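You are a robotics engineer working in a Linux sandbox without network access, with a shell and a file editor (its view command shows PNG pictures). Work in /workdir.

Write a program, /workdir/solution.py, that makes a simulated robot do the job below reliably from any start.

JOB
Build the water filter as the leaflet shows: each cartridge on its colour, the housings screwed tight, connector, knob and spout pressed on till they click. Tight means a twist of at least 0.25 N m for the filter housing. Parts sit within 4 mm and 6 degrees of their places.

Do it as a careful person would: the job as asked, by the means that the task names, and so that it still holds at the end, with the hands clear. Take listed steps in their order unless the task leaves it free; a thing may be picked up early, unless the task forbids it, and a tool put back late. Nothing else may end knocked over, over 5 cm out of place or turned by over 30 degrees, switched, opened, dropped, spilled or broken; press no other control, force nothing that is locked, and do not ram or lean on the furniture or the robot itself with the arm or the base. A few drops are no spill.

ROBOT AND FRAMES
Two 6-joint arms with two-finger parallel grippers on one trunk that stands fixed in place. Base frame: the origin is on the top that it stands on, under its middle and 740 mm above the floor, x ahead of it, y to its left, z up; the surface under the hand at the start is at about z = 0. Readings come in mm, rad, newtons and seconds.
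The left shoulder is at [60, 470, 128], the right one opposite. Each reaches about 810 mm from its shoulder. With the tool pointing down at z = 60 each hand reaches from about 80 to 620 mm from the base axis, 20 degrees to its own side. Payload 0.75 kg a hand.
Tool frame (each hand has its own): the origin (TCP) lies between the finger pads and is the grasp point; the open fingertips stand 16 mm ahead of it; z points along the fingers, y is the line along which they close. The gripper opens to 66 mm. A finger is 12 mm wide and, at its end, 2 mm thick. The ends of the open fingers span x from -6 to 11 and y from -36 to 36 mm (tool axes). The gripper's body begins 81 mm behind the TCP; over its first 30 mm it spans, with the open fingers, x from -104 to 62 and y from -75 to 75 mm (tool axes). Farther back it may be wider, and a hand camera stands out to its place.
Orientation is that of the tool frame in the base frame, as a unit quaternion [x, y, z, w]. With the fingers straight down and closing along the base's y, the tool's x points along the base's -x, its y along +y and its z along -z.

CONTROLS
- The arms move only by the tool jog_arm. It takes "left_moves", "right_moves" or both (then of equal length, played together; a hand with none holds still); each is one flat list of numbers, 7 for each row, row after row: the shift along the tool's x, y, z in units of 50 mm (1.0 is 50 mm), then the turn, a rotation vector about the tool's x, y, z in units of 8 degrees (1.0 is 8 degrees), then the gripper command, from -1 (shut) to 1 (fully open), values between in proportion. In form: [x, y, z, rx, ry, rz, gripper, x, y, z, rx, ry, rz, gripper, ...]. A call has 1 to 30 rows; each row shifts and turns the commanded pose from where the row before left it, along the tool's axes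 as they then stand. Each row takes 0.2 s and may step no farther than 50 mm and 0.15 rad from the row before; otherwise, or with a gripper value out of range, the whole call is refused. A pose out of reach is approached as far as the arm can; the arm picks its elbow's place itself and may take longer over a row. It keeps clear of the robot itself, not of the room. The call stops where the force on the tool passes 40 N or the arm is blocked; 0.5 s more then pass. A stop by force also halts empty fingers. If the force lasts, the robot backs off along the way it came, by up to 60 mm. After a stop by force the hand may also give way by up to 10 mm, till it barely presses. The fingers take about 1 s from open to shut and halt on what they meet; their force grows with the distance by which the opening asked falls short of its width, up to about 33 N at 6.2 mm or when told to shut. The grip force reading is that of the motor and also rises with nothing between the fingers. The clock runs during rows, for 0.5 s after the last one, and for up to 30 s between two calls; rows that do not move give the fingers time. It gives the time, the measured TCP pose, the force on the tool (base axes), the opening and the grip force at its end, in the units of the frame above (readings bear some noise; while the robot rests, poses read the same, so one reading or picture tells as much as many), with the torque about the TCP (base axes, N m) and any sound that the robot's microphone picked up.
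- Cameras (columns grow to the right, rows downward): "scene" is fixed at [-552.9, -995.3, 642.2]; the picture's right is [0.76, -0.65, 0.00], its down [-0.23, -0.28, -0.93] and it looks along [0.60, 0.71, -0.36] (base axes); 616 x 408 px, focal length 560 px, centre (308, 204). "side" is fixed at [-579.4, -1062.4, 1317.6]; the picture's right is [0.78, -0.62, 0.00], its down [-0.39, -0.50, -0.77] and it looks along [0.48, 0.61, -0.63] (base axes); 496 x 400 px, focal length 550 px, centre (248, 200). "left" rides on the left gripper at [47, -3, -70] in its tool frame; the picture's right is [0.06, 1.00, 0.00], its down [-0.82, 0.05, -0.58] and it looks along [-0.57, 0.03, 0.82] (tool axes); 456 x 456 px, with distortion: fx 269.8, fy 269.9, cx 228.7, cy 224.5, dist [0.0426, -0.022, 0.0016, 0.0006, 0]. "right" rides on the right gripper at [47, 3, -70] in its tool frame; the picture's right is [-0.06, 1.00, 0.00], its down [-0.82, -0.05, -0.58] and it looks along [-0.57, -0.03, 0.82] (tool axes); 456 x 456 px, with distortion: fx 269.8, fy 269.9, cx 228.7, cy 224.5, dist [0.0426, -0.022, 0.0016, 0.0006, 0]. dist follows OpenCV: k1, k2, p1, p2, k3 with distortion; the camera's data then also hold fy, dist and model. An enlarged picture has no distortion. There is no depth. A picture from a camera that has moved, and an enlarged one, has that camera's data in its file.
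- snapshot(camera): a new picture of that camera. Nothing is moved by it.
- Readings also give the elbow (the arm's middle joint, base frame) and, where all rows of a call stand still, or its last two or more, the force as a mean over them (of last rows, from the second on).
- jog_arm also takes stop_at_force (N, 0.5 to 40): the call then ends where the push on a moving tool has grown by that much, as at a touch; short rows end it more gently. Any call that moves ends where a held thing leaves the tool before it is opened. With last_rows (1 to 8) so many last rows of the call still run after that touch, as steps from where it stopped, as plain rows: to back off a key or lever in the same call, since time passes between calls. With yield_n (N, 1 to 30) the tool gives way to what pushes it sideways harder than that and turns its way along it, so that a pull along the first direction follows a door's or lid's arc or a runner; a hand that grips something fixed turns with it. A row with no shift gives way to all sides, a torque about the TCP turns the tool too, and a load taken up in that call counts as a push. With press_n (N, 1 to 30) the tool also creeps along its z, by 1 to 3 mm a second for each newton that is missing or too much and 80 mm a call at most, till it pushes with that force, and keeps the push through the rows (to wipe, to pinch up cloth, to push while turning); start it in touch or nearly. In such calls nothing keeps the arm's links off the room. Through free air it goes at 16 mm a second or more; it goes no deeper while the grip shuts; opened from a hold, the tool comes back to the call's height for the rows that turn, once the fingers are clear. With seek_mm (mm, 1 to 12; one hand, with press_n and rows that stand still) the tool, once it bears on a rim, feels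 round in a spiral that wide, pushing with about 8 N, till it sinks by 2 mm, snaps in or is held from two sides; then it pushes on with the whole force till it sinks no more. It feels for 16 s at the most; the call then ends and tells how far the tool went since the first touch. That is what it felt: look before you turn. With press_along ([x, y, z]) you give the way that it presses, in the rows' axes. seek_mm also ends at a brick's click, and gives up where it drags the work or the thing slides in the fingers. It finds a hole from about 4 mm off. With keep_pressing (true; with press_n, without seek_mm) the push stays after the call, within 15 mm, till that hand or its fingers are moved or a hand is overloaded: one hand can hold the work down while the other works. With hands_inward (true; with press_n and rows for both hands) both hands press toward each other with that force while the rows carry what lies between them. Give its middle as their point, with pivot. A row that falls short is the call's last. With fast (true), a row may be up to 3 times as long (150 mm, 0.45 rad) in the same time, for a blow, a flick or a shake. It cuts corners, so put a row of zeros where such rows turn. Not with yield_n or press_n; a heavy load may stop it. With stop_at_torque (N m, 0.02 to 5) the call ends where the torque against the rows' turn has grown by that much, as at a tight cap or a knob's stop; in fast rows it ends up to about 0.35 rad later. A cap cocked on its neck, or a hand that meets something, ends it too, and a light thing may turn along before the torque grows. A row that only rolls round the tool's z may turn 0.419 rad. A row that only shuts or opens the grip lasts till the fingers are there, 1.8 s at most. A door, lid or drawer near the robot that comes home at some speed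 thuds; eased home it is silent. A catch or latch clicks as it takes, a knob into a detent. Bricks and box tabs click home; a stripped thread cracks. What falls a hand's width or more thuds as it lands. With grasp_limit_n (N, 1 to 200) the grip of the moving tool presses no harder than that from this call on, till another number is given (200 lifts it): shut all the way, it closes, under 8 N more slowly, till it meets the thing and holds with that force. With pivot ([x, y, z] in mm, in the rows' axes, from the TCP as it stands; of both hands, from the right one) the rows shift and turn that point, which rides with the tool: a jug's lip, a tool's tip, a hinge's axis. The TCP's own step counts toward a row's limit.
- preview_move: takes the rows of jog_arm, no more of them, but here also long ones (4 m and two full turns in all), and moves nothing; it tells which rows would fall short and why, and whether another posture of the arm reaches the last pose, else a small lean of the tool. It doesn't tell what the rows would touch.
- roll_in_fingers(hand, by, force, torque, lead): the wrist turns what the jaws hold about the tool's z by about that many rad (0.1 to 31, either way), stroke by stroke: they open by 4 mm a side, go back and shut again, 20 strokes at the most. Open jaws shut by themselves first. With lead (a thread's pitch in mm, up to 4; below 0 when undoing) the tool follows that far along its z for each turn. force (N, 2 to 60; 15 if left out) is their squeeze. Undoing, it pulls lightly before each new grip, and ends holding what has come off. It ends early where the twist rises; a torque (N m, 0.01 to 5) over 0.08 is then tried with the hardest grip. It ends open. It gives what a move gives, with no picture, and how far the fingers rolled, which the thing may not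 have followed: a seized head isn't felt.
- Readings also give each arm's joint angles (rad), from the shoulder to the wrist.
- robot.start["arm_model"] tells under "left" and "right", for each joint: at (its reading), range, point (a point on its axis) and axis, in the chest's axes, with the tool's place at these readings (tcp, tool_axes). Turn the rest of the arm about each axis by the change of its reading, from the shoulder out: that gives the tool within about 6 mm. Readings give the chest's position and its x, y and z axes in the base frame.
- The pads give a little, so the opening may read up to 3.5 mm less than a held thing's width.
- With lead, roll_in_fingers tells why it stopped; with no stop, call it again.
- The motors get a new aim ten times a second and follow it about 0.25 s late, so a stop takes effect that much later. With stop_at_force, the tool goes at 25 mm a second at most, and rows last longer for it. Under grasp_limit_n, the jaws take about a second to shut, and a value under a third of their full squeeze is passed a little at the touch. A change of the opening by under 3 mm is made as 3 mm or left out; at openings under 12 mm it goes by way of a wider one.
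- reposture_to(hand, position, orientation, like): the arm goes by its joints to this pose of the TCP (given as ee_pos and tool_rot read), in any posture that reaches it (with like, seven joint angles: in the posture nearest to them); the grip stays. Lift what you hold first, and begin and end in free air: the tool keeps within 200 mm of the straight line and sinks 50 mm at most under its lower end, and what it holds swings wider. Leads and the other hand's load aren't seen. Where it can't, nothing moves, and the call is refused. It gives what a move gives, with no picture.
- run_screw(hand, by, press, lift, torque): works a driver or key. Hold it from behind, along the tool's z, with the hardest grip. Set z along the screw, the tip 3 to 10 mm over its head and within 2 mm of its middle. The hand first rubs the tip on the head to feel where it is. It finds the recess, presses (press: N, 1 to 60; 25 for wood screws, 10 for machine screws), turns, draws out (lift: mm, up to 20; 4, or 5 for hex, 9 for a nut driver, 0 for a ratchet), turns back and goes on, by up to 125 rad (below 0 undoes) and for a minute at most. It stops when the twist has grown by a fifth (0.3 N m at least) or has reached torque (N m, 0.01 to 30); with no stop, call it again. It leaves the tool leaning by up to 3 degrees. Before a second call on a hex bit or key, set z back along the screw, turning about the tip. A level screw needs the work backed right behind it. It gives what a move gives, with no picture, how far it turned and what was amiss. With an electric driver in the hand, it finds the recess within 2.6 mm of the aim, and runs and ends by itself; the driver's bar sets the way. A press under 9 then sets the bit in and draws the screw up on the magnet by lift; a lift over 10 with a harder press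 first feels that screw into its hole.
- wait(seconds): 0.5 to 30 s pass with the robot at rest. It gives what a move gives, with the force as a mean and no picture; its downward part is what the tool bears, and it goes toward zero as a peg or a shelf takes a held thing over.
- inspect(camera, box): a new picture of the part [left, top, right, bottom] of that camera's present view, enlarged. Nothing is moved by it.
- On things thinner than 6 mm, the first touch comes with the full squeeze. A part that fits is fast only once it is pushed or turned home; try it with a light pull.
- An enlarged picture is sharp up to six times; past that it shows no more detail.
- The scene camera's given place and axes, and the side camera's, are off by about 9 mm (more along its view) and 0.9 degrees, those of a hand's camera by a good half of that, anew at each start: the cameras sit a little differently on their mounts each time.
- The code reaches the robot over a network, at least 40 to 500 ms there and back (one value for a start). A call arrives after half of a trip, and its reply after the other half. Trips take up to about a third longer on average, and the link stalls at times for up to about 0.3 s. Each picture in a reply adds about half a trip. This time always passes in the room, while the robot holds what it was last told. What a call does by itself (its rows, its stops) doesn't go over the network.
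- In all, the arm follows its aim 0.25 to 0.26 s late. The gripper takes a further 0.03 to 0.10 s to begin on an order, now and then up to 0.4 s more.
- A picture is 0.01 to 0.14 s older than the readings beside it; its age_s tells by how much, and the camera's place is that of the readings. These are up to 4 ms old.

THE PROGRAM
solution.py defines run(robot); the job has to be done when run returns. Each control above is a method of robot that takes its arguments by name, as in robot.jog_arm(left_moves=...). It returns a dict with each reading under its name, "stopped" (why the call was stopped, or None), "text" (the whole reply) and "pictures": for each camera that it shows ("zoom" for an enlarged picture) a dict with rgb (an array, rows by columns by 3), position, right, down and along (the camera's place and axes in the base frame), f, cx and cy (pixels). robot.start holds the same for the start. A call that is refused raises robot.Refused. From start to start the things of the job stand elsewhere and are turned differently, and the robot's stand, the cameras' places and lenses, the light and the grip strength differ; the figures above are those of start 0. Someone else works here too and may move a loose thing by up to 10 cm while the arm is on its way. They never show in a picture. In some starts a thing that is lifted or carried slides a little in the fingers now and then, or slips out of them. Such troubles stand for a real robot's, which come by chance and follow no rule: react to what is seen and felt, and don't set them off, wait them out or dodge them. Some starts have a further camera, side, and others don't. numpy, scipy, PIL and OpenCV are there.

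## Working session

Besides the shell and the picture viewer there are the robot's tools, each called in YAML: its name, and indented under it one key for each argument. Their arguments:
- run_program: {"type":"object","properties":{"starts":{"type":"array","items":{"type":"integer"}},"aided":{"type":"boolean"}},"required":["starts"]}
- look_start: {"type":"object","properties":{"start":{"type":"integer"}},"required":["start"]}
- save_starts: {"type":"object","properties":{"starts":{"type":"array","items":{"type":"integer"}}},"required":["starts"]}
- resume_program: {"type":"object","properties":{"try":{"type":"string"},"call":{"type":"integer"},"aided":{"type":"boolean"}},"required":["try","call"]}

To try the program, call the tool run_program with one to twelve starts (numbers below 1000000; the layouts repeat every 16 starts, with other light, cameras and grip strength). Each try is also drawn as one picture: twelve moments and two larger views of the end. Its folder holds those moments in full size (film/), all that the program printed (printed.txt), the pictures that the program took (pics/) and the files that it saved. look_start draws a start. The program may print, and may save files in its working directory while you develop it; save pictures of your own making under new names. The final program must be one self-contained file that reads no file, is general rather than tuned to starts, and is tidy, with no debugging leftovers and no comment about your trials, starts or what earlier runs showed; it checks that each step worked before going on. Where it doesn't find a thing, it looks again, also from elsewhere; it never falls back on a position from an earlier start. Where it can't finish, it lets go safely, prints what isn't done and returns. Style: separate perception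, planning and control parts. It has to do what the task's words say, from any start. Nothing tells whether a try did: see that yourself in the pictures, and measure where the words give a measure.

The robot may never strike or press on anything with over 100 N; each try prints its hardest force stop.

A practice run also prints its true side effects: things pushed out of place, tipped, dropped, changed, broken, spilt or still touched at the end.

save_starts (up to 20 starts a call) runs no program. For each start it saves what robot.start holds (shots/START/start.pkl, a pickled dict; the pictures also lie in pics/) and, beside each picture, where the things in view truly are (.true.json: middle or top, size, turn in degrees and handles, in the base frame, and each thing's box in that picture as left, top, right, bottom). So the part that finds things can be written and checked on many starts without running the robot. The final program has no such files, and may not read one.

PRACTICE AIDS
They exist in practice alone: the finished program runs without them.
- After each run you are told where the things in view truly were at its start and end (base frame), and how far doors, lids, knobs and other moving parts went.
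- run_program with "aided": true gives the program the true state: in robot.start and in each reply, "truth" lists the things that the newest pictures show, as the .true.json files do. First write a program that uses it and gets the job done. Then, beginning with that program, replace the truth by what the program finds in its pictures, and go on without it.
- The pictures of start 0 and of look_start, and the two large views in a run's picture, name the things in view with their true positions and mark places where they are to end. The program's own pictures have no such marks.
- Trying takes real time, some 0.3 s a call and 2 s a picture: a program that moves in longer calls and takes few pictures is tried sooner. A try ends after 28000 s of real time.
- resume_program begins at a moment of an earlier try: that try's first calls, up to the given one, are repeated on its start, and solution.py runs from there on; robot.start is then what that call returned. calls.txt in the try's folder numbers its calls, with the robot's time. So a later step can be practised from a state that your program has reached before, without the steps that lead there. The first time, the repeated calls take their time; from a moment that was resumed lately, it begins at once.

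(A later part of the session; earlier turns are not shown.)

run_program:
  starts: [144,145,146,147,149,151,153,154,156,157,158,159]
  aided: false

```text
start 144: the program ran to its end; ended at 1430 s after 1209 calls; force stops 0; side effects: none; picture: runs/070_start144/film.png
truly, at the start (base frame, mm): filter base middle [147.0, 206.0, 29.0], turned 28.0 degrees; sealing ring middle [269.0, 399.0, 17.0], turned -91.0 degrees; sediment cartridge middle [238.0, 536.0, 48.0], turned 106.0 degrees; sealing ring middle [359.0, 397.0, 17.0], turned -91.0 degrees; carbon cartridge middle [190.0, 375.0, 48.0], turned -101.0 degrees; sealing ring middle [449.0, 395.0, 17.0], turned -91.0 degrees; mineral cartridge middle [499.0, 523.0, 48.0], turned 85.0 degrees; filter housing middle [141.0, -276.0, 28.0], turned 56.0 degrees; filter housing middle [233.0, 10.0, 28.0], turned 174.0 degrees; filter housing middle [308.0, -140.0, 28.0], turned 174.0 degrees; hose connector middle [466.0, 70.0, 10.0], turned 80.0 degrees; flow knob middle [130.0, -153.0, 11.0], turned -31.0 degrees; filter spout middle [430.0, -269.0, 85.0], turned -19.0 degrees; valve shroud middle [370.0, -495.0, 14.0], turned -90.0 degrees; valve shroud middle [370.0, -400.0, 14.0], turned -90.0 degrees; blue cross handle middle [265.0, -505.0, 14.0], turned -30.0 degrees
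truly, at the end (base frame, mm): filter base middle [155.0, 212.0, 29.0], turned 27.0 degrees; sealing ring middle [62.0, 164.0, 37.0], turned 132.0 degrees; sediment cartridge middle [62.0, 163.0, 82.0], turned -123.0 degrees; sealing ring middle [213.0, 242.0, 37.0], turned 103.0 degrees; carbon cartridge middle [137.0, 203.0, 82.0], turned -180.0 degrees; sealing ring middle [137.0, 203.0, 37.0], turned -69.0 degrees; mineral cartridge middle [214.0, 241.0, 82.0], turned -52.0 degrees; filter housing middle [213.0, 242.0, 90.0], turned 110.0 degrees; filter housing middle [137.0, 203.0, 90.0], turned -71.0 degrees; filter housing middle [62.0, 164.0, 90.0], turned -70.0 degrees; hose connector middle [6.0, 136.0, 62.0], turned -30.0 degrees; flow knob middle [286.0, 252.0, 51.0], turned -65.0 degrees; filter spout middle [305.0, 276.0, 116.0], turned 27.0 degrees; blue cross handle middle [265.0, -505.0, 14.0], turned -30.0 degrees; valve shroud middle [370.0, -495.0, 14.0], turned -90.0 degrees; red cross handle middle [265.0, -405.0, 14.0], turned -70.0 degrees
The filter is built.

start 145: the program ran to its end; ended at 1513 s after 1118 calls; force stops 0; side effects: none; picture: runs/070_start145/film.png
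truly, at the start (base frame, mm): filter base middle [295.0, -50.0, 29.0], turned -90.0 degrees; sealing ring middle [171.0, 287.0, 17.0], turned -105.0 degrees; sediment cartridge middle [437.0, 168.0, 48.0], turned 62.0 degrees; sealing ring middle [258.0, 264.0, 17.0], turned -105.0 degrees; carbon cartridge middle [199.0, 411.0, 48.0], turned -20.0 degrees; sealing ring middle [345.0, 240.0, 17.0], turned -105.0 degrees; mineral cartridge middle [162.0, 17.0, 48.0], turned 79.0 degrees; filter housing middle [411.0, -209.0, 28.0], turned 127.0 degrees; filter housing middle [101.0, -170.0, 28.0], turned 165.0 degrees; filter housing middle [513.0, -409.0, 28.0], turned -176.0 degrees; hose connector middle [260.0, -320.0, 10.0], turned 161.0 degrees; flow knob middle [155.0, -328.0, 11.0], turned 45.0 degrees; filter spout middle [385.0, -392.0, 85.0], turned -25.0 degrees; filter leaflet middle [589.0, 6.0, 133.0], turned -90.0 degrees; spout holder middle [355.0, -362.0, 13.0], turned -85.0 degrees; ribbed board middle [258.0, 264.0, 7.0], turned -105.0 degrees
truly, at the end (base frame, mm): filter base middle [293.0, -52.0, 29.0], turned -90.0 degrees; sealing ring middle [294.0, -118.0, 37.0], turned 87.0 degrees; sediment cartridge middle [292.0, 53.0, 82.0], turned -87.0 degrees; sealing ring middle [293.0, 52.0, 37.0], turned 76.0 degrees; carbon cartridge middle [294.0, -32.0, 82.0], turned -21.0 degrees; sealing ring middle [292.0, -33.0, 37.0], turned 64.0 degrees; mineral cartridge middle [294.0, -118.0, 82.0], turned 64.0 degrees; filter housing middle [293.0, 53.0, 90.0], turned 174.0 degrees; filter housing middle [293.0, -32.0, 90.0], turned -171.0 degrees; filter housing middle [294.0, -117.0, 90.0], turned -53.0 degrees; hose connector middle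 [292.0, 115.0, 61.0], turned 180.0 degrees; flow knob middle [270.0, -187.0, 51.0], turned -120.0 degrees; filter spout middle [283.0, -214.0, 116.0], turned -89.0 degrees; red cross handle middle [265.0, -605.0, 14.0], turned -70.0 degrees; blue cross handle middle [265.0, -705.0, 14.0], turned -30.0 degrees; valve shroud middle [370.0, -600.0, 14.0], turned -90.0 degrees
The filter is built.

start 146: the program ran to its end; ended at 1434 s after 1209 calls; force stops 0; side effects: none; picture: runs/070_start146/film.png
truly, at the start (base frame, mm): filter base middle [305.0, 135.0, 29.0], turned -91.0 degrees; sealing ring middle [254.0, 406.0, 17.0], turned -91.0 degrees; sediment cartridge middle [433.0, 301.0, 48.0], turned 149.0 degrees; sealing ring middle [344.0, 404.0, 17.0], turned -91.0 degrees; carbon cartridge middle [136.0, 337.0, 48.0], turned -63.0 degrees; sealing ring middle [434.0, 403.0, 17.0], turned -91.0 degrees; mineral cartridge middle [295.0, 511.0, 48.0], turned 149.0 degrees; filter housing middle [90.0, -292.0, 28.0], turned -5.0 degrees; filter housing middle [252.0, -118.0, 28.0], turned 179.0 degrees; filter housing middle [441.0, 132.0, 28.0], turned 58.0 degrees; hose connector middle [456.0, -20.0, 10.0], turned 131.0 degrees; flow knob middle [114.0, -72.0, 11.0], turned -108.0 degrees; filter spout middle [356.0, -307.0, 85.0], turned -37.0 degrees; ribbed board middle [344.0, 404.0, 7.0], turned -91.0 degrees; spout holder middle [333.0, -273.0, 13.0], turned -97.0 degrees; filter leaflet middle [613.0, 165.0, 133.0], turned -89.0 degrees
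truly, at the end (base frame, mm): filter base middle [305.0, 134.0, 29.0], turned -91.0 degrees; sealing ring middle [305.0, 70.0, 37.0], turned 87.0 degrees; sediment cartridge middle [307.0, 239.0, 82.0], turned 43.0 degrees; sealing ring middle [307.0, 238.0, 37.0], turned 98.0 degrees; carbon cartridge middle [306.0, 153.0, 82.0], turned -4.0 degrees; sealing ring middle [305.0, 153.0, 37.0], turned 127.0 degrees; mineral cartridge middle [304.0, 69.0, 82.0], turned 28.0 degrees; filter housing middle [304.0, 69.0, 90.0], turned -173.0 degrees; filter housing middle [307.0, 239.0, 90.0], turned 35.0 degrees; filter housing middle [306.0, 154.0, 90.0], turned 172.0 degrees; hose connector middle [308.0, 301.0, 61.0], turned 34.0 degrees; flow knob middle [279.0, -1.0, 51.0], turned -81.0 degrees; filter spout middle [291.0, -29.0, 116.0], turned -89.0 degrees; blue cross handle middle [265.0, -505.0, 14.0], turned -30.0 degrees; valve shroud middle [370.0, -495.0, 14.0], turned -90.0 degrees; red cross handle middle [265.0, -405.0, 14.0], turned -70.0 degrees
The filter is built.

start 147: the program ran to its end; ended at 1365 s after 1089 calls; force stops 0; side effects: none; picture: runs/070_start147/film.png
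truly, at the start (base frame, mm): filter base middle [295.0, 50.0, 29.0], turned -90.0 degrees; sealing ring middle [184.0, 354.0, 17.0], turned -93.0 degrees; sediment cartridge middle [458.0, 473.0, 48.0], turned 139.0 degrees; sealing ring middle [274.0, 350.0, 17.0], turned -93.0 degrees; carbon cartridge middle [131.0, 250.0, 48.0], turned 101.0 degrees; sealing ring middle [364.0, 345.0, 17.0], turned -93.0 degrees; mineral cartridge middle [446.0, 275.0, 48.0], turned 49.0 degrees; filter housing middle [233.0, -371.0, 28.0], turned -117.0 degrees; filter housing middle [446.0, -166.0, 28.0], turned 78.0 degrees; filter housing middle [430.0, 106.0, 28.0], turned 121.0 degrees; hose connector middle [209.0, -84.0, 10.0], turned 137.0 degrees; flow knob middle [457.0, -64.0, 11.0], turned -126.0 degrees; filter spout middle [504.0, -369.0, 85.0], turned -41.0 degrees; ribbed board middle [274.0, 350.0, 7.0], turned -93.0 degrees; filter leaflet middle [609.0, 50.0, 133.0], turned -90.0 degrees; spout holder middle [483.0, -333.0, 13.0], turned -101.0 degrees
truly, at the end (base frame, mm): filter base middle [294.0, 49.0, 29.0], turned -90.0 degrees; sealing ring middle [294.0, -17.0, 37.0], turned 59.0 degrees; sediment cartridge middle [295.0, 154.0, 82.0], turned 153.0 degrees; sealing ring middle [295.0, 153.0, 37.0], turned -78.0 degrees; carbon cartridge middle [294.0, 69.0, 82.0], turned -19.0 degrees; sealing ring middle [294.0, 69.0, 37.0], turned -63.0 degrees; mineral cartridge middle [293.0, -16.0, 82.0], turned -10.0 degrees; filter housing middle [293.0, -16.0, 90.0], turned -90.0 degrees; filter housing middle [294.0, 154.0, 90.0], turned -37.0 degrees; filter housing middle [294.0, 69.0, 90.0], turned 173.0 degrees; hose connector middle [295.0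, 216.0, 61.0], turned 45.0 degrees; flow knob middle [269.0, -86.0, 51.0], turned 85.0 degrees; filter spout middle [281.0, -113.0, 116.0], turned -90.0 degrees; blue cross handle middle [265.0, -605.0, 14.0], turned -30.0 degrees; red cross handle middle [265.0, -505.0, 14.0], turned -70.0 degrees; valve shroud middle [370.0, -595.0, 14.0], turned -90.0 degrees
The filter is built.

start 149: the program ran to its end; ended at 1452 s after 1153 calls; force stops 0; side effects: none; picture: runs/070_start149/film.png
truly, at the start (base frame, mm): filter base middle [238.0, 85.0, 29.0], turned 48.0 degrees; sealing ring middle [261.0, 341.0, 17.0], turned -98.0 degrees; sediment cartridge middle [210.0, 469.0, 48.0], turned 15.0 degrees; sealing ring middle [351.0, 328.0, 17.0], turned -98.0 degrees; carbon cartridge middle [460.0, 81.0, 48.0], turned 82.0 degrees; sealing ring middle [440.0, 316.0, 17.0], turned -98.0 degrees; mineral cartridge middle [148.0, 316.0, 48.0], turned 38.0 degrees; filter housing middle [247.0, -386.0, 28.0], turned -150.0 degrees; filter housing middle [384.0, -185.0, 28.0], turned 20.0 degrees; filter housing middle [190.0, -168.0, 28.0], turned -96.0 degrees; hose connector middle [460.0, -311.0, 10.0], turned -59.0 degrees; flow knob middle [468.0, -380.0, 11.0], turned -42.0 degrees; filter spout middle [322.0, -324.0, 85.0], turned -30.0 degrees; ribbed board middle [351.0, 328.0, 7.0], turned -98.0 degrees; filter leaflet middle [611.0, 48.0, 133.0], turned -91.0 degrees; spout holder middle [295.0, -292.0, 13.0], turned -89.0 degrees
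truly, at the end (base frame, mm): filter base middle [238.0, 86.0, 29.0], turned 48.0 degrees; sealing ring middle [225.0, 72.0, 37.0], turned 115.0 degrees; sediment cartridge middle [167.0, 7.0, 82.0], turned 48.0 degrees; sealing ring middle [281.0, 134.0, 37.0], turned 104.0 degrees; carbon cartridge middle [225.0, 70.0, 82.0], turned -2.0 degrees; sealing ring middle [168.0, 9.0, 37.0], turned -17.0 degrees; mineral cartridge middle [282.0, 134.0, 82.0], turned -34.0 degrees; filter housing middle [168.0, 8.0, 90.0], turned -30.0 degrees; filter housing middle [282.0, 134.0, 90.0], turned -78.0 degrees; filter housing middle [225.0, 71.0, 90.0], turned -46.0 degrees; hose connector middle [126.0, -38.0, 61.0], turned -74.0 degrees; flow knob middle [346.0, 170.0, 51.0], turned -132.0 degrees; filter spout middle [355.0, 198.0, 116.0], turned 47.0 degrees; blue cross handle middle [265.0, -605.0, 14.0], turned -30.0 degrees; red cross handle middle [265.0, -505.0, 14.0], turned -70.0 degrees; valve shroud middle [370.0, -595.0, 14.0], turned -90.0 degrees
The filter is built.

start 151: the program ran to its end; ended at 1332 s after 1044 calls; force stops 0; side effects: none; picture: runs/070_start151/film.png
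truly, at the start (base frame, mm): filter base middle [277.0, 73.0, 29.0], turned -91.0 degrees; sealing ring middle [219.0, 319.0, 17.0], turned -88.0 degrees; sediment cartridge middle [426.0, 185.0, 48.0], turned -62.0 degrees; sealing ring middle [309.0, 323.0, 17.0], turned -88.0 degrees; carbon cartridge middle [325.0, 453.0, 48.0], turned -66.0 degrees; sealing ring middle [399.0, 326.0, 17.0], turned -88.0 degrees; mineral cartridge middle [239.0, 400.0, 48.0], turned -166.0 degrees; filter housing middle [392.0, -128.0, 28.0], turned 56.0 degrees; filter housing middle [385.0, 61.0, 28.0], turned -81.0 degrees; filter housing middle [529.0, -133.0, 28.0], turned 171.0 degrees; hose connector middle [372.0, -202.0, 10.0], turned 150.0 degrees; flow knob middle [191.0, -323.0, 11.0], turned 2.0 degrees; filter spout middle [379.0, -327.0, 85.0], turned -34.0 degrees; ribbed board middle [309.0, 323.0, 7.0], turned -88.0 degrees; spout holder middle [354.0, -294.0, 13.0], turned -93.0 degrees; filter leaflet middle [579.0, 163.0, 133.0], turned -92.0 degrees
truly, at the end (base frame, mm): filter base middle [275.0, 73.0, 29.0], turned -91.0 degrees; sealing ring middle [273.0, 8.0, 37.0], turned -17.0 degrees; sediment cartridge middle [277.0, 178.0, 82.0], turned -108.0 degrees; sealing ring middle [277.0, 178.0, 37.0], turned -29.0 degrees; carbon cartridge middle [276.0, 92.0, 82.0], turned -97.0 degrees; sealing ring middle [275.0, 92.0, 37.0], turned -60.0 degrees; mineral cartridge middle [274.0, 8.0, 82.0], turned 178.0 degrees; filter housing middle [273.0, 8.0, 90.0], turned -53.0 degrees; filter housing middle [275.0, 93.0, 90.0], turned 167.0 degrees; filter housing middle [277.0, 178.0, 90.0], turned 23.0 degrees; hose connector middle [279.0, 240.0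, 62.0], turned -138.0 degrees; flow knob middle [247.0, -62.0, 51.0], turned 30.0 degrees; filter spout middle [259.0, -88.0, 116.0], turned -93.0 degrees; blue cross handle middle [265.0, -605.0, 14.0], turned -30.0 degrees; valve shroud middle [370.0, -595.0, 14.0], turned -90.0 degrees; red cross handle middle [265.0, -505.0, 14.0], turned -70.0 degrees
The filter is built.

start 153: the program ran to its end; ended at 1497 s after 1236 calls; force stops 0; side effects: none; picture: runs/070_start153/film.png
truly, at the start (base frame, mm): filter base middle [211.0, 67.0, 29.0], turned -121.0 degrees; sealing ring middle [226.0, 325.0, 17.0], turned -85.0 degrees; sediment cartridge middle [528.0, 416.0, 48.0], turned -67.0 degrees; sealing ring middle [316.0, 333.0, 17.0], turned -85.0 degrees; carbon cartridge middle [418.0, 424.0, 48.0], turned 58.0 degrees; sealing ring middle [406.0, 340.0, 17.0], turned -85.0 degrees; mineral cartridge middle [293.0, 453.0, 48.0], turned -151.0 degrees; filter housing middle [387.0, -414.0, 28.0], turned 156.0 degrees; filter housing middle [201.0, -201.0, 28.0], turned 132.0 degrees; filter housing middle [165.0, -336.0, 28.0], turned 130.0 degrees; hose connector middle [491.0, -270.0, 10.0], turned 76.0 degrees; flow knob middle [444.0, -29.0, 11.0], turned -30.0 degrees; filter spout middle [385.0, -317.0, 85.0], turned -22.0 degrees; ribbed board middle [316.0, 333.0, 7.0], turned -85.0 degrees; filter leaflet middle [594.0, 25.0, 133.0], turned -88.0 degrees; spout holder middle [354.0, -289.0, 13.0], turned -82.0 degrees
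truly, at the end (base frame, mm): filter base middle [211.0, 66.0, 29.0], turned -120.0 degrees; sealing ring middle [220.0, 83.0, 37.0], turned 108.0 degrees; sediment cartridge middle [263.0, 156.0, 82.0], turned -37.0 degrees; sealing ring middle [178.0, 10.0, 37.0], turned -71.0 degrees; carbon cartridge middle [220.0, 84.0, 82.0], turned -17.0 degrees; sealing ring middle [263.0, 156.0, 37.0], turned -59.0 degrees; mineral cartridge middle [178.0, 10.0, 82.0], turned 134.0 degrees; filter housing middle [264.0, 157.0, 90.0], turned 32.0 degrees; filter housing middle [221.0, 84.0, 90.0], turned -51.0 degrees; filter housing middle [178.0, 10.0, 90.0], turned -67.0 degrees; hose connector middle [295.0, 211.0, 61.0], turned 101.0 degrees; flow knob middle [122.0, -38.0, 51.0], turned 15.0 degrees; filter spout middle [119.0, -67.0, 116.0], turned -121.0 degrees; blue cross handle middle [265.0, -605.0, 14.0], turned -30.0 degrees; red cross handle middle [265.0, -505.0, 14.0], turned -70.0 degrees; valve shroud middle [370.0, -595.0, 14.0], turned -90.0 degrees
The filter is built.

start 154: the program ran to its end; ended at 1277 s after 1017 calls; force stops 0; side effects: none; picture: runs/070_start154/film.png
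truly, at the start (base frame, mm): filter base middle [283.0, 106.0, 29.0], turned -85.0 degrees; sealing ring middle [252.0, 359.0, 17.0], turned -92.0 degrees; sediment cartridge middle [306.0, 529.0, 48.0], turned 147.0 degrees; sealing ring middle [342.0, 356.0, 17.0], turned -92.0 degrees; carbon cartridge middle [586.0, 433.0, 48.0], turned -3.0 degrees; sealing ring middle [431.0, 352.0, 17.0], turned -92.0 degrees; mineral cartridge middle [67.0, 217.0, 48.0], turned -164.0 degrees; filter housing middle [274.0, -211.0, 28.0], turned 100.0 degrees; filter housing middle [450.0, -45.0, 28.0], turned -145.0 degrees; filter housing middle [447.0, 68.0, 28.0], turned 100.0 degrees; hose connector middle [178.0, -82.0, 10.0], turned 112.0 degrees; flow knob middle [86.0, -191.0, 11.0], turned 26.0 degrees; filter spout middle [491.0, -248.0, 85.0], turned -24.0 degrees; spout holder middle [461.0, -219.0, 13.0], turned -84.0 degrees; filter leaflet middle [609.0, 100.0, 133.0], turned -90.0 degrees; ribbed board middle [342.0, 356.0, 7.0], turned -92.0 degrees
truly, at the end (base frame, mm): filter base middle [281.0, 105.0, 29.0], turned -86.0 degrees; sealing ring middle [287.0, 40.0, 37.0], turned -14.0 degrees; sediment cartridge middle [273.0, 210.0, 82.0], turned -4.0 degrees; sealing ring middle [274.0, 210.0, 37.0], turned -52.0 degrees; carbon cartridge middle [279.0, 125.0, 82.0], turned -43.0 degrees; sealing ring middle [281.0, 126.0, 37.0], turned -67.0 degrees; mineral cartridge middle [286.0, 41.0, 82.0], turned 156.0 degrees; filter housing middle [273.0, 210.0, 90.0], turned 33.0 degrees; filter housing middle [286.0, 40.0, 90.0], turned -63.0 degrees; filter housing middle [280.0, 125.0, 90.0], turned 177.0 degrees; hose connector middle [269.0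, 272.0, 61.0], turned 36.0 degrees; flow knob middle [267.0, -31.0, 51.0], turned 5.0 degrees; filter spout middle [282.0, -57.0, 116.0], turned -86.0 degrees; blue cross handle middle [265.0, -555.0, 14.0], turned -30.0 degrees; valve shroud middle [370.0, -545.0, 14.0], turned -90.0 degrees; red cross handle middle [265.0, -455.0, 14.0], turned -70.0 degrees
The filter is built.

start 156: the program ran to its end; ended at 1465 s after 1093 calls; force stops 0; side effects: none; picture: runs/070_start156/film.png
truly, at the start (base frame, mm): filter base middle [127.0, 200.0, 29.0], turned 23.0 degrees; sealing ring middle [279.0, 456.0, 17.0], turned -92.0 degrees; sediment cartridge middle [444.0, 588.0, 48.0], turned 143.0 degrees; sealing ring middle [369.0, 453.0, 17.0], turned -92.0 degrees; carbon cartridge middle [195.0, 539.0, 48.0], turned -59.0 degrees; sealing ring middle [459.0, 449.0, 17.0], turned -92.0 degrees; mineral cartridge middle [182.0, 399.0, 48.0], turned 154.0 degrees; filter housing middle [201.0, -14.0, 51.0], turned -76.0 degrees; filter housing middle [517.0, -124.0, 28.0], turned 83.0 degrees; filter housing middle [393.0, 116.0, 28.0], turned -176.0 degrees; hose connector middle [160.0, -58.0, 10.0], turned 21.0 degrees; flow knob middle [92.0, 29.0, 11.0], turned 36.0 degrees; filter spout middle [355.0, -88.0, 85.0], turned -41.0 degrees; valve shroud middle [320.0, -445.0, 14.0], turned -90.0 degrees; valve shroud middle [320.0, -350.0, 14.0], turned -90.0 degrees; blue cross handle middle [215.0, -455.0, 14.0], turned -30.0 degrees
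truly, at the end (base frame, mm): filter base middle [126.0, 202.0, 29.0], turned 23.0 degrees; sealing ring middle [186.0, 228.0, 37.0], turned -87.0 degrees; sediment cartridge middle [30.0, 162.0, 82.0], turned 105.0 degrees; sealing ring middle [30.0, 162.0, 37.0], turned -40.0 degrees; carbon cartridge middle [108.0, 194.0, 82.0], turned -171.0 degrees; sealing ring middle [107.0, 195.0, 37.0], turned -88.0 degrees; mineral cartridge middle [187.0, 228.0, 82.0], turned 167.0 degrees; filter housing middle [107.0, 195.0, 90.0], turned 120.0 degrees; filter housing middle [186.0, 228.0, 90.0], turned 118.0 degrees; filter housing middle [29.0, 162.0, 90.0], turned 96.0 degrees; hose connector middle [-28.0, 138.0, 61.0], turned -83.0 degrees; flow knob middle [260.0, 233.0, 51.0], turned 14.0 degrees; filter spout middle [278.0, 254.0, 116.0], turned 20.0 degrees; blue cross handle middle [215.0, -455.0, 14.0], turned -30.0 degrees; valve shroud middle [320.0, -445.0, 14.0], turned -90.0 degrees; ribbed board middle [362.0, 453.0, 7.0], turned -92.0 degrees
filter housing: it has gone from its place
The filter is built.

start 157: the program ran to its end; ended at 2875 s after 1627 calls; force stops 0; side effects: none; picture: runs/070_start157/film.png
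truly, at the start (base frame, mm): filter base middle [278.0, -19.0, 29.0], turned -87.0 degrees; sealing ring middle [159.0, 254.0, 17.0], turned -96.0 degrees; sediment cartridge middle [397.0, 448.0, 48.0], turned -103.0 degrees; sealing ring middle [248.0, 244.0, 17.0], turned -96.0 degrees; carbon cartridge middle [246.0, 420.0, 48.0], turned -170.0 degrees; sealing ring middle [338.0, 234.0, 17.0], turned -96.0 degrees; mineral cartridge middle [167.0, 377.0, 48.0], turned 96.0 degrees; filter housing middle [468.0, -291.0, 28.0], turned -134.0 degrees; filter housing middle [105.0, -306.0, 28.0], turned 20.0 degrees; filter housing middle [116.0, -138.0, 28.0], turned 179.0 degrees; hose connector middle [380.0, -94.0, 10.0], turned -149.0 degrees; flow knob middle [232.0, -443.0, 11.0], turned 103.0 degrees; filter spout middle [327.0, -325.0, 85.0], turned -19.0 degrees; ribbed board middle [248.0, 244.0, 7.0], turned -96.0 degrees; filter leaflet middle [559.0, 42.0, 133.0], turned -91.0 degrees; spout holder middle [295.0, -299.0, 13.0], turned -79.0 degrees
truly, at the end (base frame, mm): filter base middle [266.0, -52.0, 29.0], turned -96.0 degrees; sealing ring middle [276.0, 52.0, 37.0], turned 101.0 degrees; sediment cartridge middle [276.0, 52.0, 82.0], turned -155.0 degrees; sealing ring middle [258.0, -118.0, 37.0], turned 107.0 degrees; carbon cartridge middle [268.0, -32.0, 82.0], turned 48.0 degrees; sealing ring middle [267.0, -32.0, 37.0], turned 94.0 degrees; mineral cartridge middle [259.0, -117.0, 82.0], turned -139.0 degrees; filter housing middle [268.0, -33.0, 90.0], turned -179.0 degrees; filter housing middle [277.0, 52.0, 90.0], turned 167.0 degrees; filter housing middle [259.0, -117.0, 90.0], turned -58.0 degrees; hose connector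 middle [283.0, 114.0, 61.0], turned 66.0 degrees; flow knob middle [228.0, -184.0, 51.0], turned -82.0 degrees; filter spout middle [256.0, -183.0, 116.0], turned -156.0 degrees; blue cross handle middle [215.0, -655.0, 14.0], turned -30.0 degrees; valve shroud middle [320.0, -645.0, 14.0], turned -90.0 degrees; red cross handle middle [215.0, -555.0, 14.0], turned -70.0 degrees
sealing ring: it can't be made out from close by
sealing ring: the fingers met something on their way
sealing ring: the fingers met something on their way
filter spout: the filter spout slipped out of the fingers
filter spout: there is none to be seen
filter spout: there is none to be seen
filter spout: there is none to be seen
filter spout: there is none to be seen
filter spout: there is none to be seen
filter spout: there is none to be seen
filter spout: there is none to be seen
filter spout: there is none to be seen
filter spout: there is none to be seen
Given up: the filter spout didn't get into its place.
Not done: filter spout

start 158: the program ran to its end; ended at 1751 s after 1176 calls; force stops 0; side effects: none; picture: runs/070_start158/film.png
truly, at the start (base frame, mm): filter base middle [153.0, -58.0, 29.0], turned 96.0 degrees; sealing ring middle [166.0, 224.0, 17.0], turned -72.0 degrees; sediment cartridge middle [363.0, 104.0, 48.0], turned -2.0 degrees; sealing ring middle [252.0, 252.0, 17.0], turned -72.0 degrees; carbon cartridge middle [474.0, 366.0, 48.0], turned -19.0 degrees; sealing ring middle [337.0, 280.0, 17.0], turned -72.0 degrees; mineral cartridge middle [312.0, 415.0, 48.0], turned 107.0 degrees; filter housing middle [311.0, -256.0, 28.0], turned -76.0 degrees; filter housing middle [430.0, -130.0, 28.0], turned -7.0 degrees; filter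 housing middle [335.0, -38.0, 28.0], turned 144.0 degrees; hose connector middle [401.0, -398.0, 10.0], turned -110.0 degrees; flow knob middle [387.0, -212.0, 11.0], turned 87.0 degrees; filter spout middle [478.0, -469.0, 85.0], turned -11.0 degrees; ribbed board middle [252.0, 252.0, 7.0], turned -72.0 degrees; filter leaflet middle [609.0, -39.0, 133.0], turned -88.0 degrees; spout holder middle [443.0, -448.0, 13.0], turned -71.0 degrees
truly, at the end (base frame, mm): filter base middle [151.0, -60.0, 29.0], turned 96.0 degrees; sealing ring middle [144.0, 6.0, 37.0], turned -17.0 degrees; sediment cartridge middle [162.0, -165.0, 82.0], turned -24.0 degrees; sealing ring middle [162.0, -165.0, 37.0], turned -100.0 degrees; carbon cartridge middle [153.0, -79.0, 82.0], turned -87.0 degrees; sealing ring middle [153.0, -80.0, 37.0], turned -24.0 degrees; mineral cartridge middle [145.0, 4.0, 82.0], turned -36.0 degrees; filter housing middle [162.0, -164.0, 90.0], turned -29.0 degrees; filter housing middle [144.0, 5.0, 90.0], turned -62.0 degrees; filter housing middle [153.0, -79.0, 90.0], turned 14.0 degrees; hose connector middle [168.0, -226.0, 62.0], turned -25.0 degrees; flow knob middle [161.0, 77.0, 51.0], turned -71.0 degrees; filter spout middle [146.0, 102.0, 116.0], turned 95.0 degrees; red cross handle middle [265.0, -605.0, 14.0], turned -70.0 degrees; blue cross handle middle [265.0, -705.0, 14.0], turned -30.0 degrees; blue spoon jar middle [250.0, 805.0, 35.0], turned -90.0 degrees
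The filter is built.

start 159: the program ran to its end; ended at 1370 s after 1125 calls; force stops 0; side effects: none; picture: runs/070_start159/film.png
truly, at the start (base frame, mm): filter base middle [183.0, 61.0, 29.0], turned 91.0 degrees; sealing ring middle [195.0, 366.0, 17.0], turned -100.0 degrees; sediment cartridge middle [343.0, 201.0, 48.0], turned -149.0 degrees; sealing ring middle [284.0, 350.0, 17.0], turned -100.0 degrees; carbon cartridge middle [545.0, 422.0, 48.0], turned 83.0 degrees; sealing ring middle [372.0, 333.0, 17.0], turned -100.0 degrees; mineral cartridge middle [379.0, 127.0, 48.0], turned 124.0 degrees; filter housing middle [53.0, -208.0, 28.0], turned -158.0 degrees; filter housing middle [273.0, -271.0, 28.0], turned -36.0 degrees; filter housing middle [96.0, -317.0, 28.0], turned -19.0 degrees; hose connector middle [495.0, -216.0, 10.0], turned 145.0 degrees; flow knob middle [331.0, -115.0, 11.0], turned 158.0 degrees; filter spout middle [422.0, -285.0, 85.0], turned -39.0 degrees; spout holder middle [400.0, -250.0, 13.0], turned -99.0 degrees; ribbed board middle [284.0, 350.0, 7.0], turned -100.0 degrees; filter leaflet middle [602.0, 128.0, 133.0], turned -92.0 degrees
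truly, at the end (base frame, mm): filter base middle [183.0, 61.0, 29.0], turned 91.0 degrees; sealing ring middle [181.0, 126.0, 37.0], turned -51.0 degrees; sediment cartridge middle [186.0, -43.0, 82.0], turned 152.0 degrees; sealing ring middle [186.0, -43.0, 37.0], turned -127.0 degrees; carbon cartridge middle [184.0, 40.0, 82.0], turned 99.0 degrees; sealing ring middle [183.0, 40.0, 37.0], turned -64.0 degrees; mineral cartridge middle [182.0, 126.0, 82.0], turned 109.0 degrees; filter housing middle [186.0, -44.0, 90.0], turned -80.0 degrees; filter housing middle [184.0, 41.0, 90.0], turned -21.0 degrees; filter housing middle [182.0, 126.0, 90.0], turned -93.0 degrees; flow knob middle [204.0, 197.0, 51.0], turned 85.0 degrees; filter spout middle [191.0, 224.0, 116.0], turned 92.0 degrees; blue cross handle middle [265.0, -605.0, 14.0], turned -30.0 degrees; valve shroud middle [370.0, -595.0, 14.0], turned -90.0 degrees; red cross handle middle [265.0, -505.0, 14.0], turned -70.0 degrees; valve shroud middle [370.0, -500.0, 14.0], turned -90.0 degrees
The filter is built.
```

```bash
cd /workdir; cmp solution.py /tmp/final_070.py && echo same; ls runs/070_start157; cat runs/070_start157/printed.txt; wc -l runs/070_start157/calls.txt; ls runs/070_start157/pics | wc -l
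```

```text
same
calls.txt
film
film.png
pics
printed.txt
solution.py
sealing ring: it can't be made out from close by
sealing ring: the fingers met something on their way
sealing ring: the fingers met something on their way
filter spout: the filter spout slipped out of the fingers
filter spout: there is none to be seen
filter spout: there is none to be seen
filter spout: there is none to be seen
filter spout: there is none to be seen
filter spout: there is none to be seen
filter spout: there is none to be seen
filter spout: there is none to be seen
filter spout: there is none to be seen
filter spout: there is none to be seen
Given up: the filter spout didn't get into its place.
Not done: filter spout
1627 runs/070_start157/calls.txt
564
```

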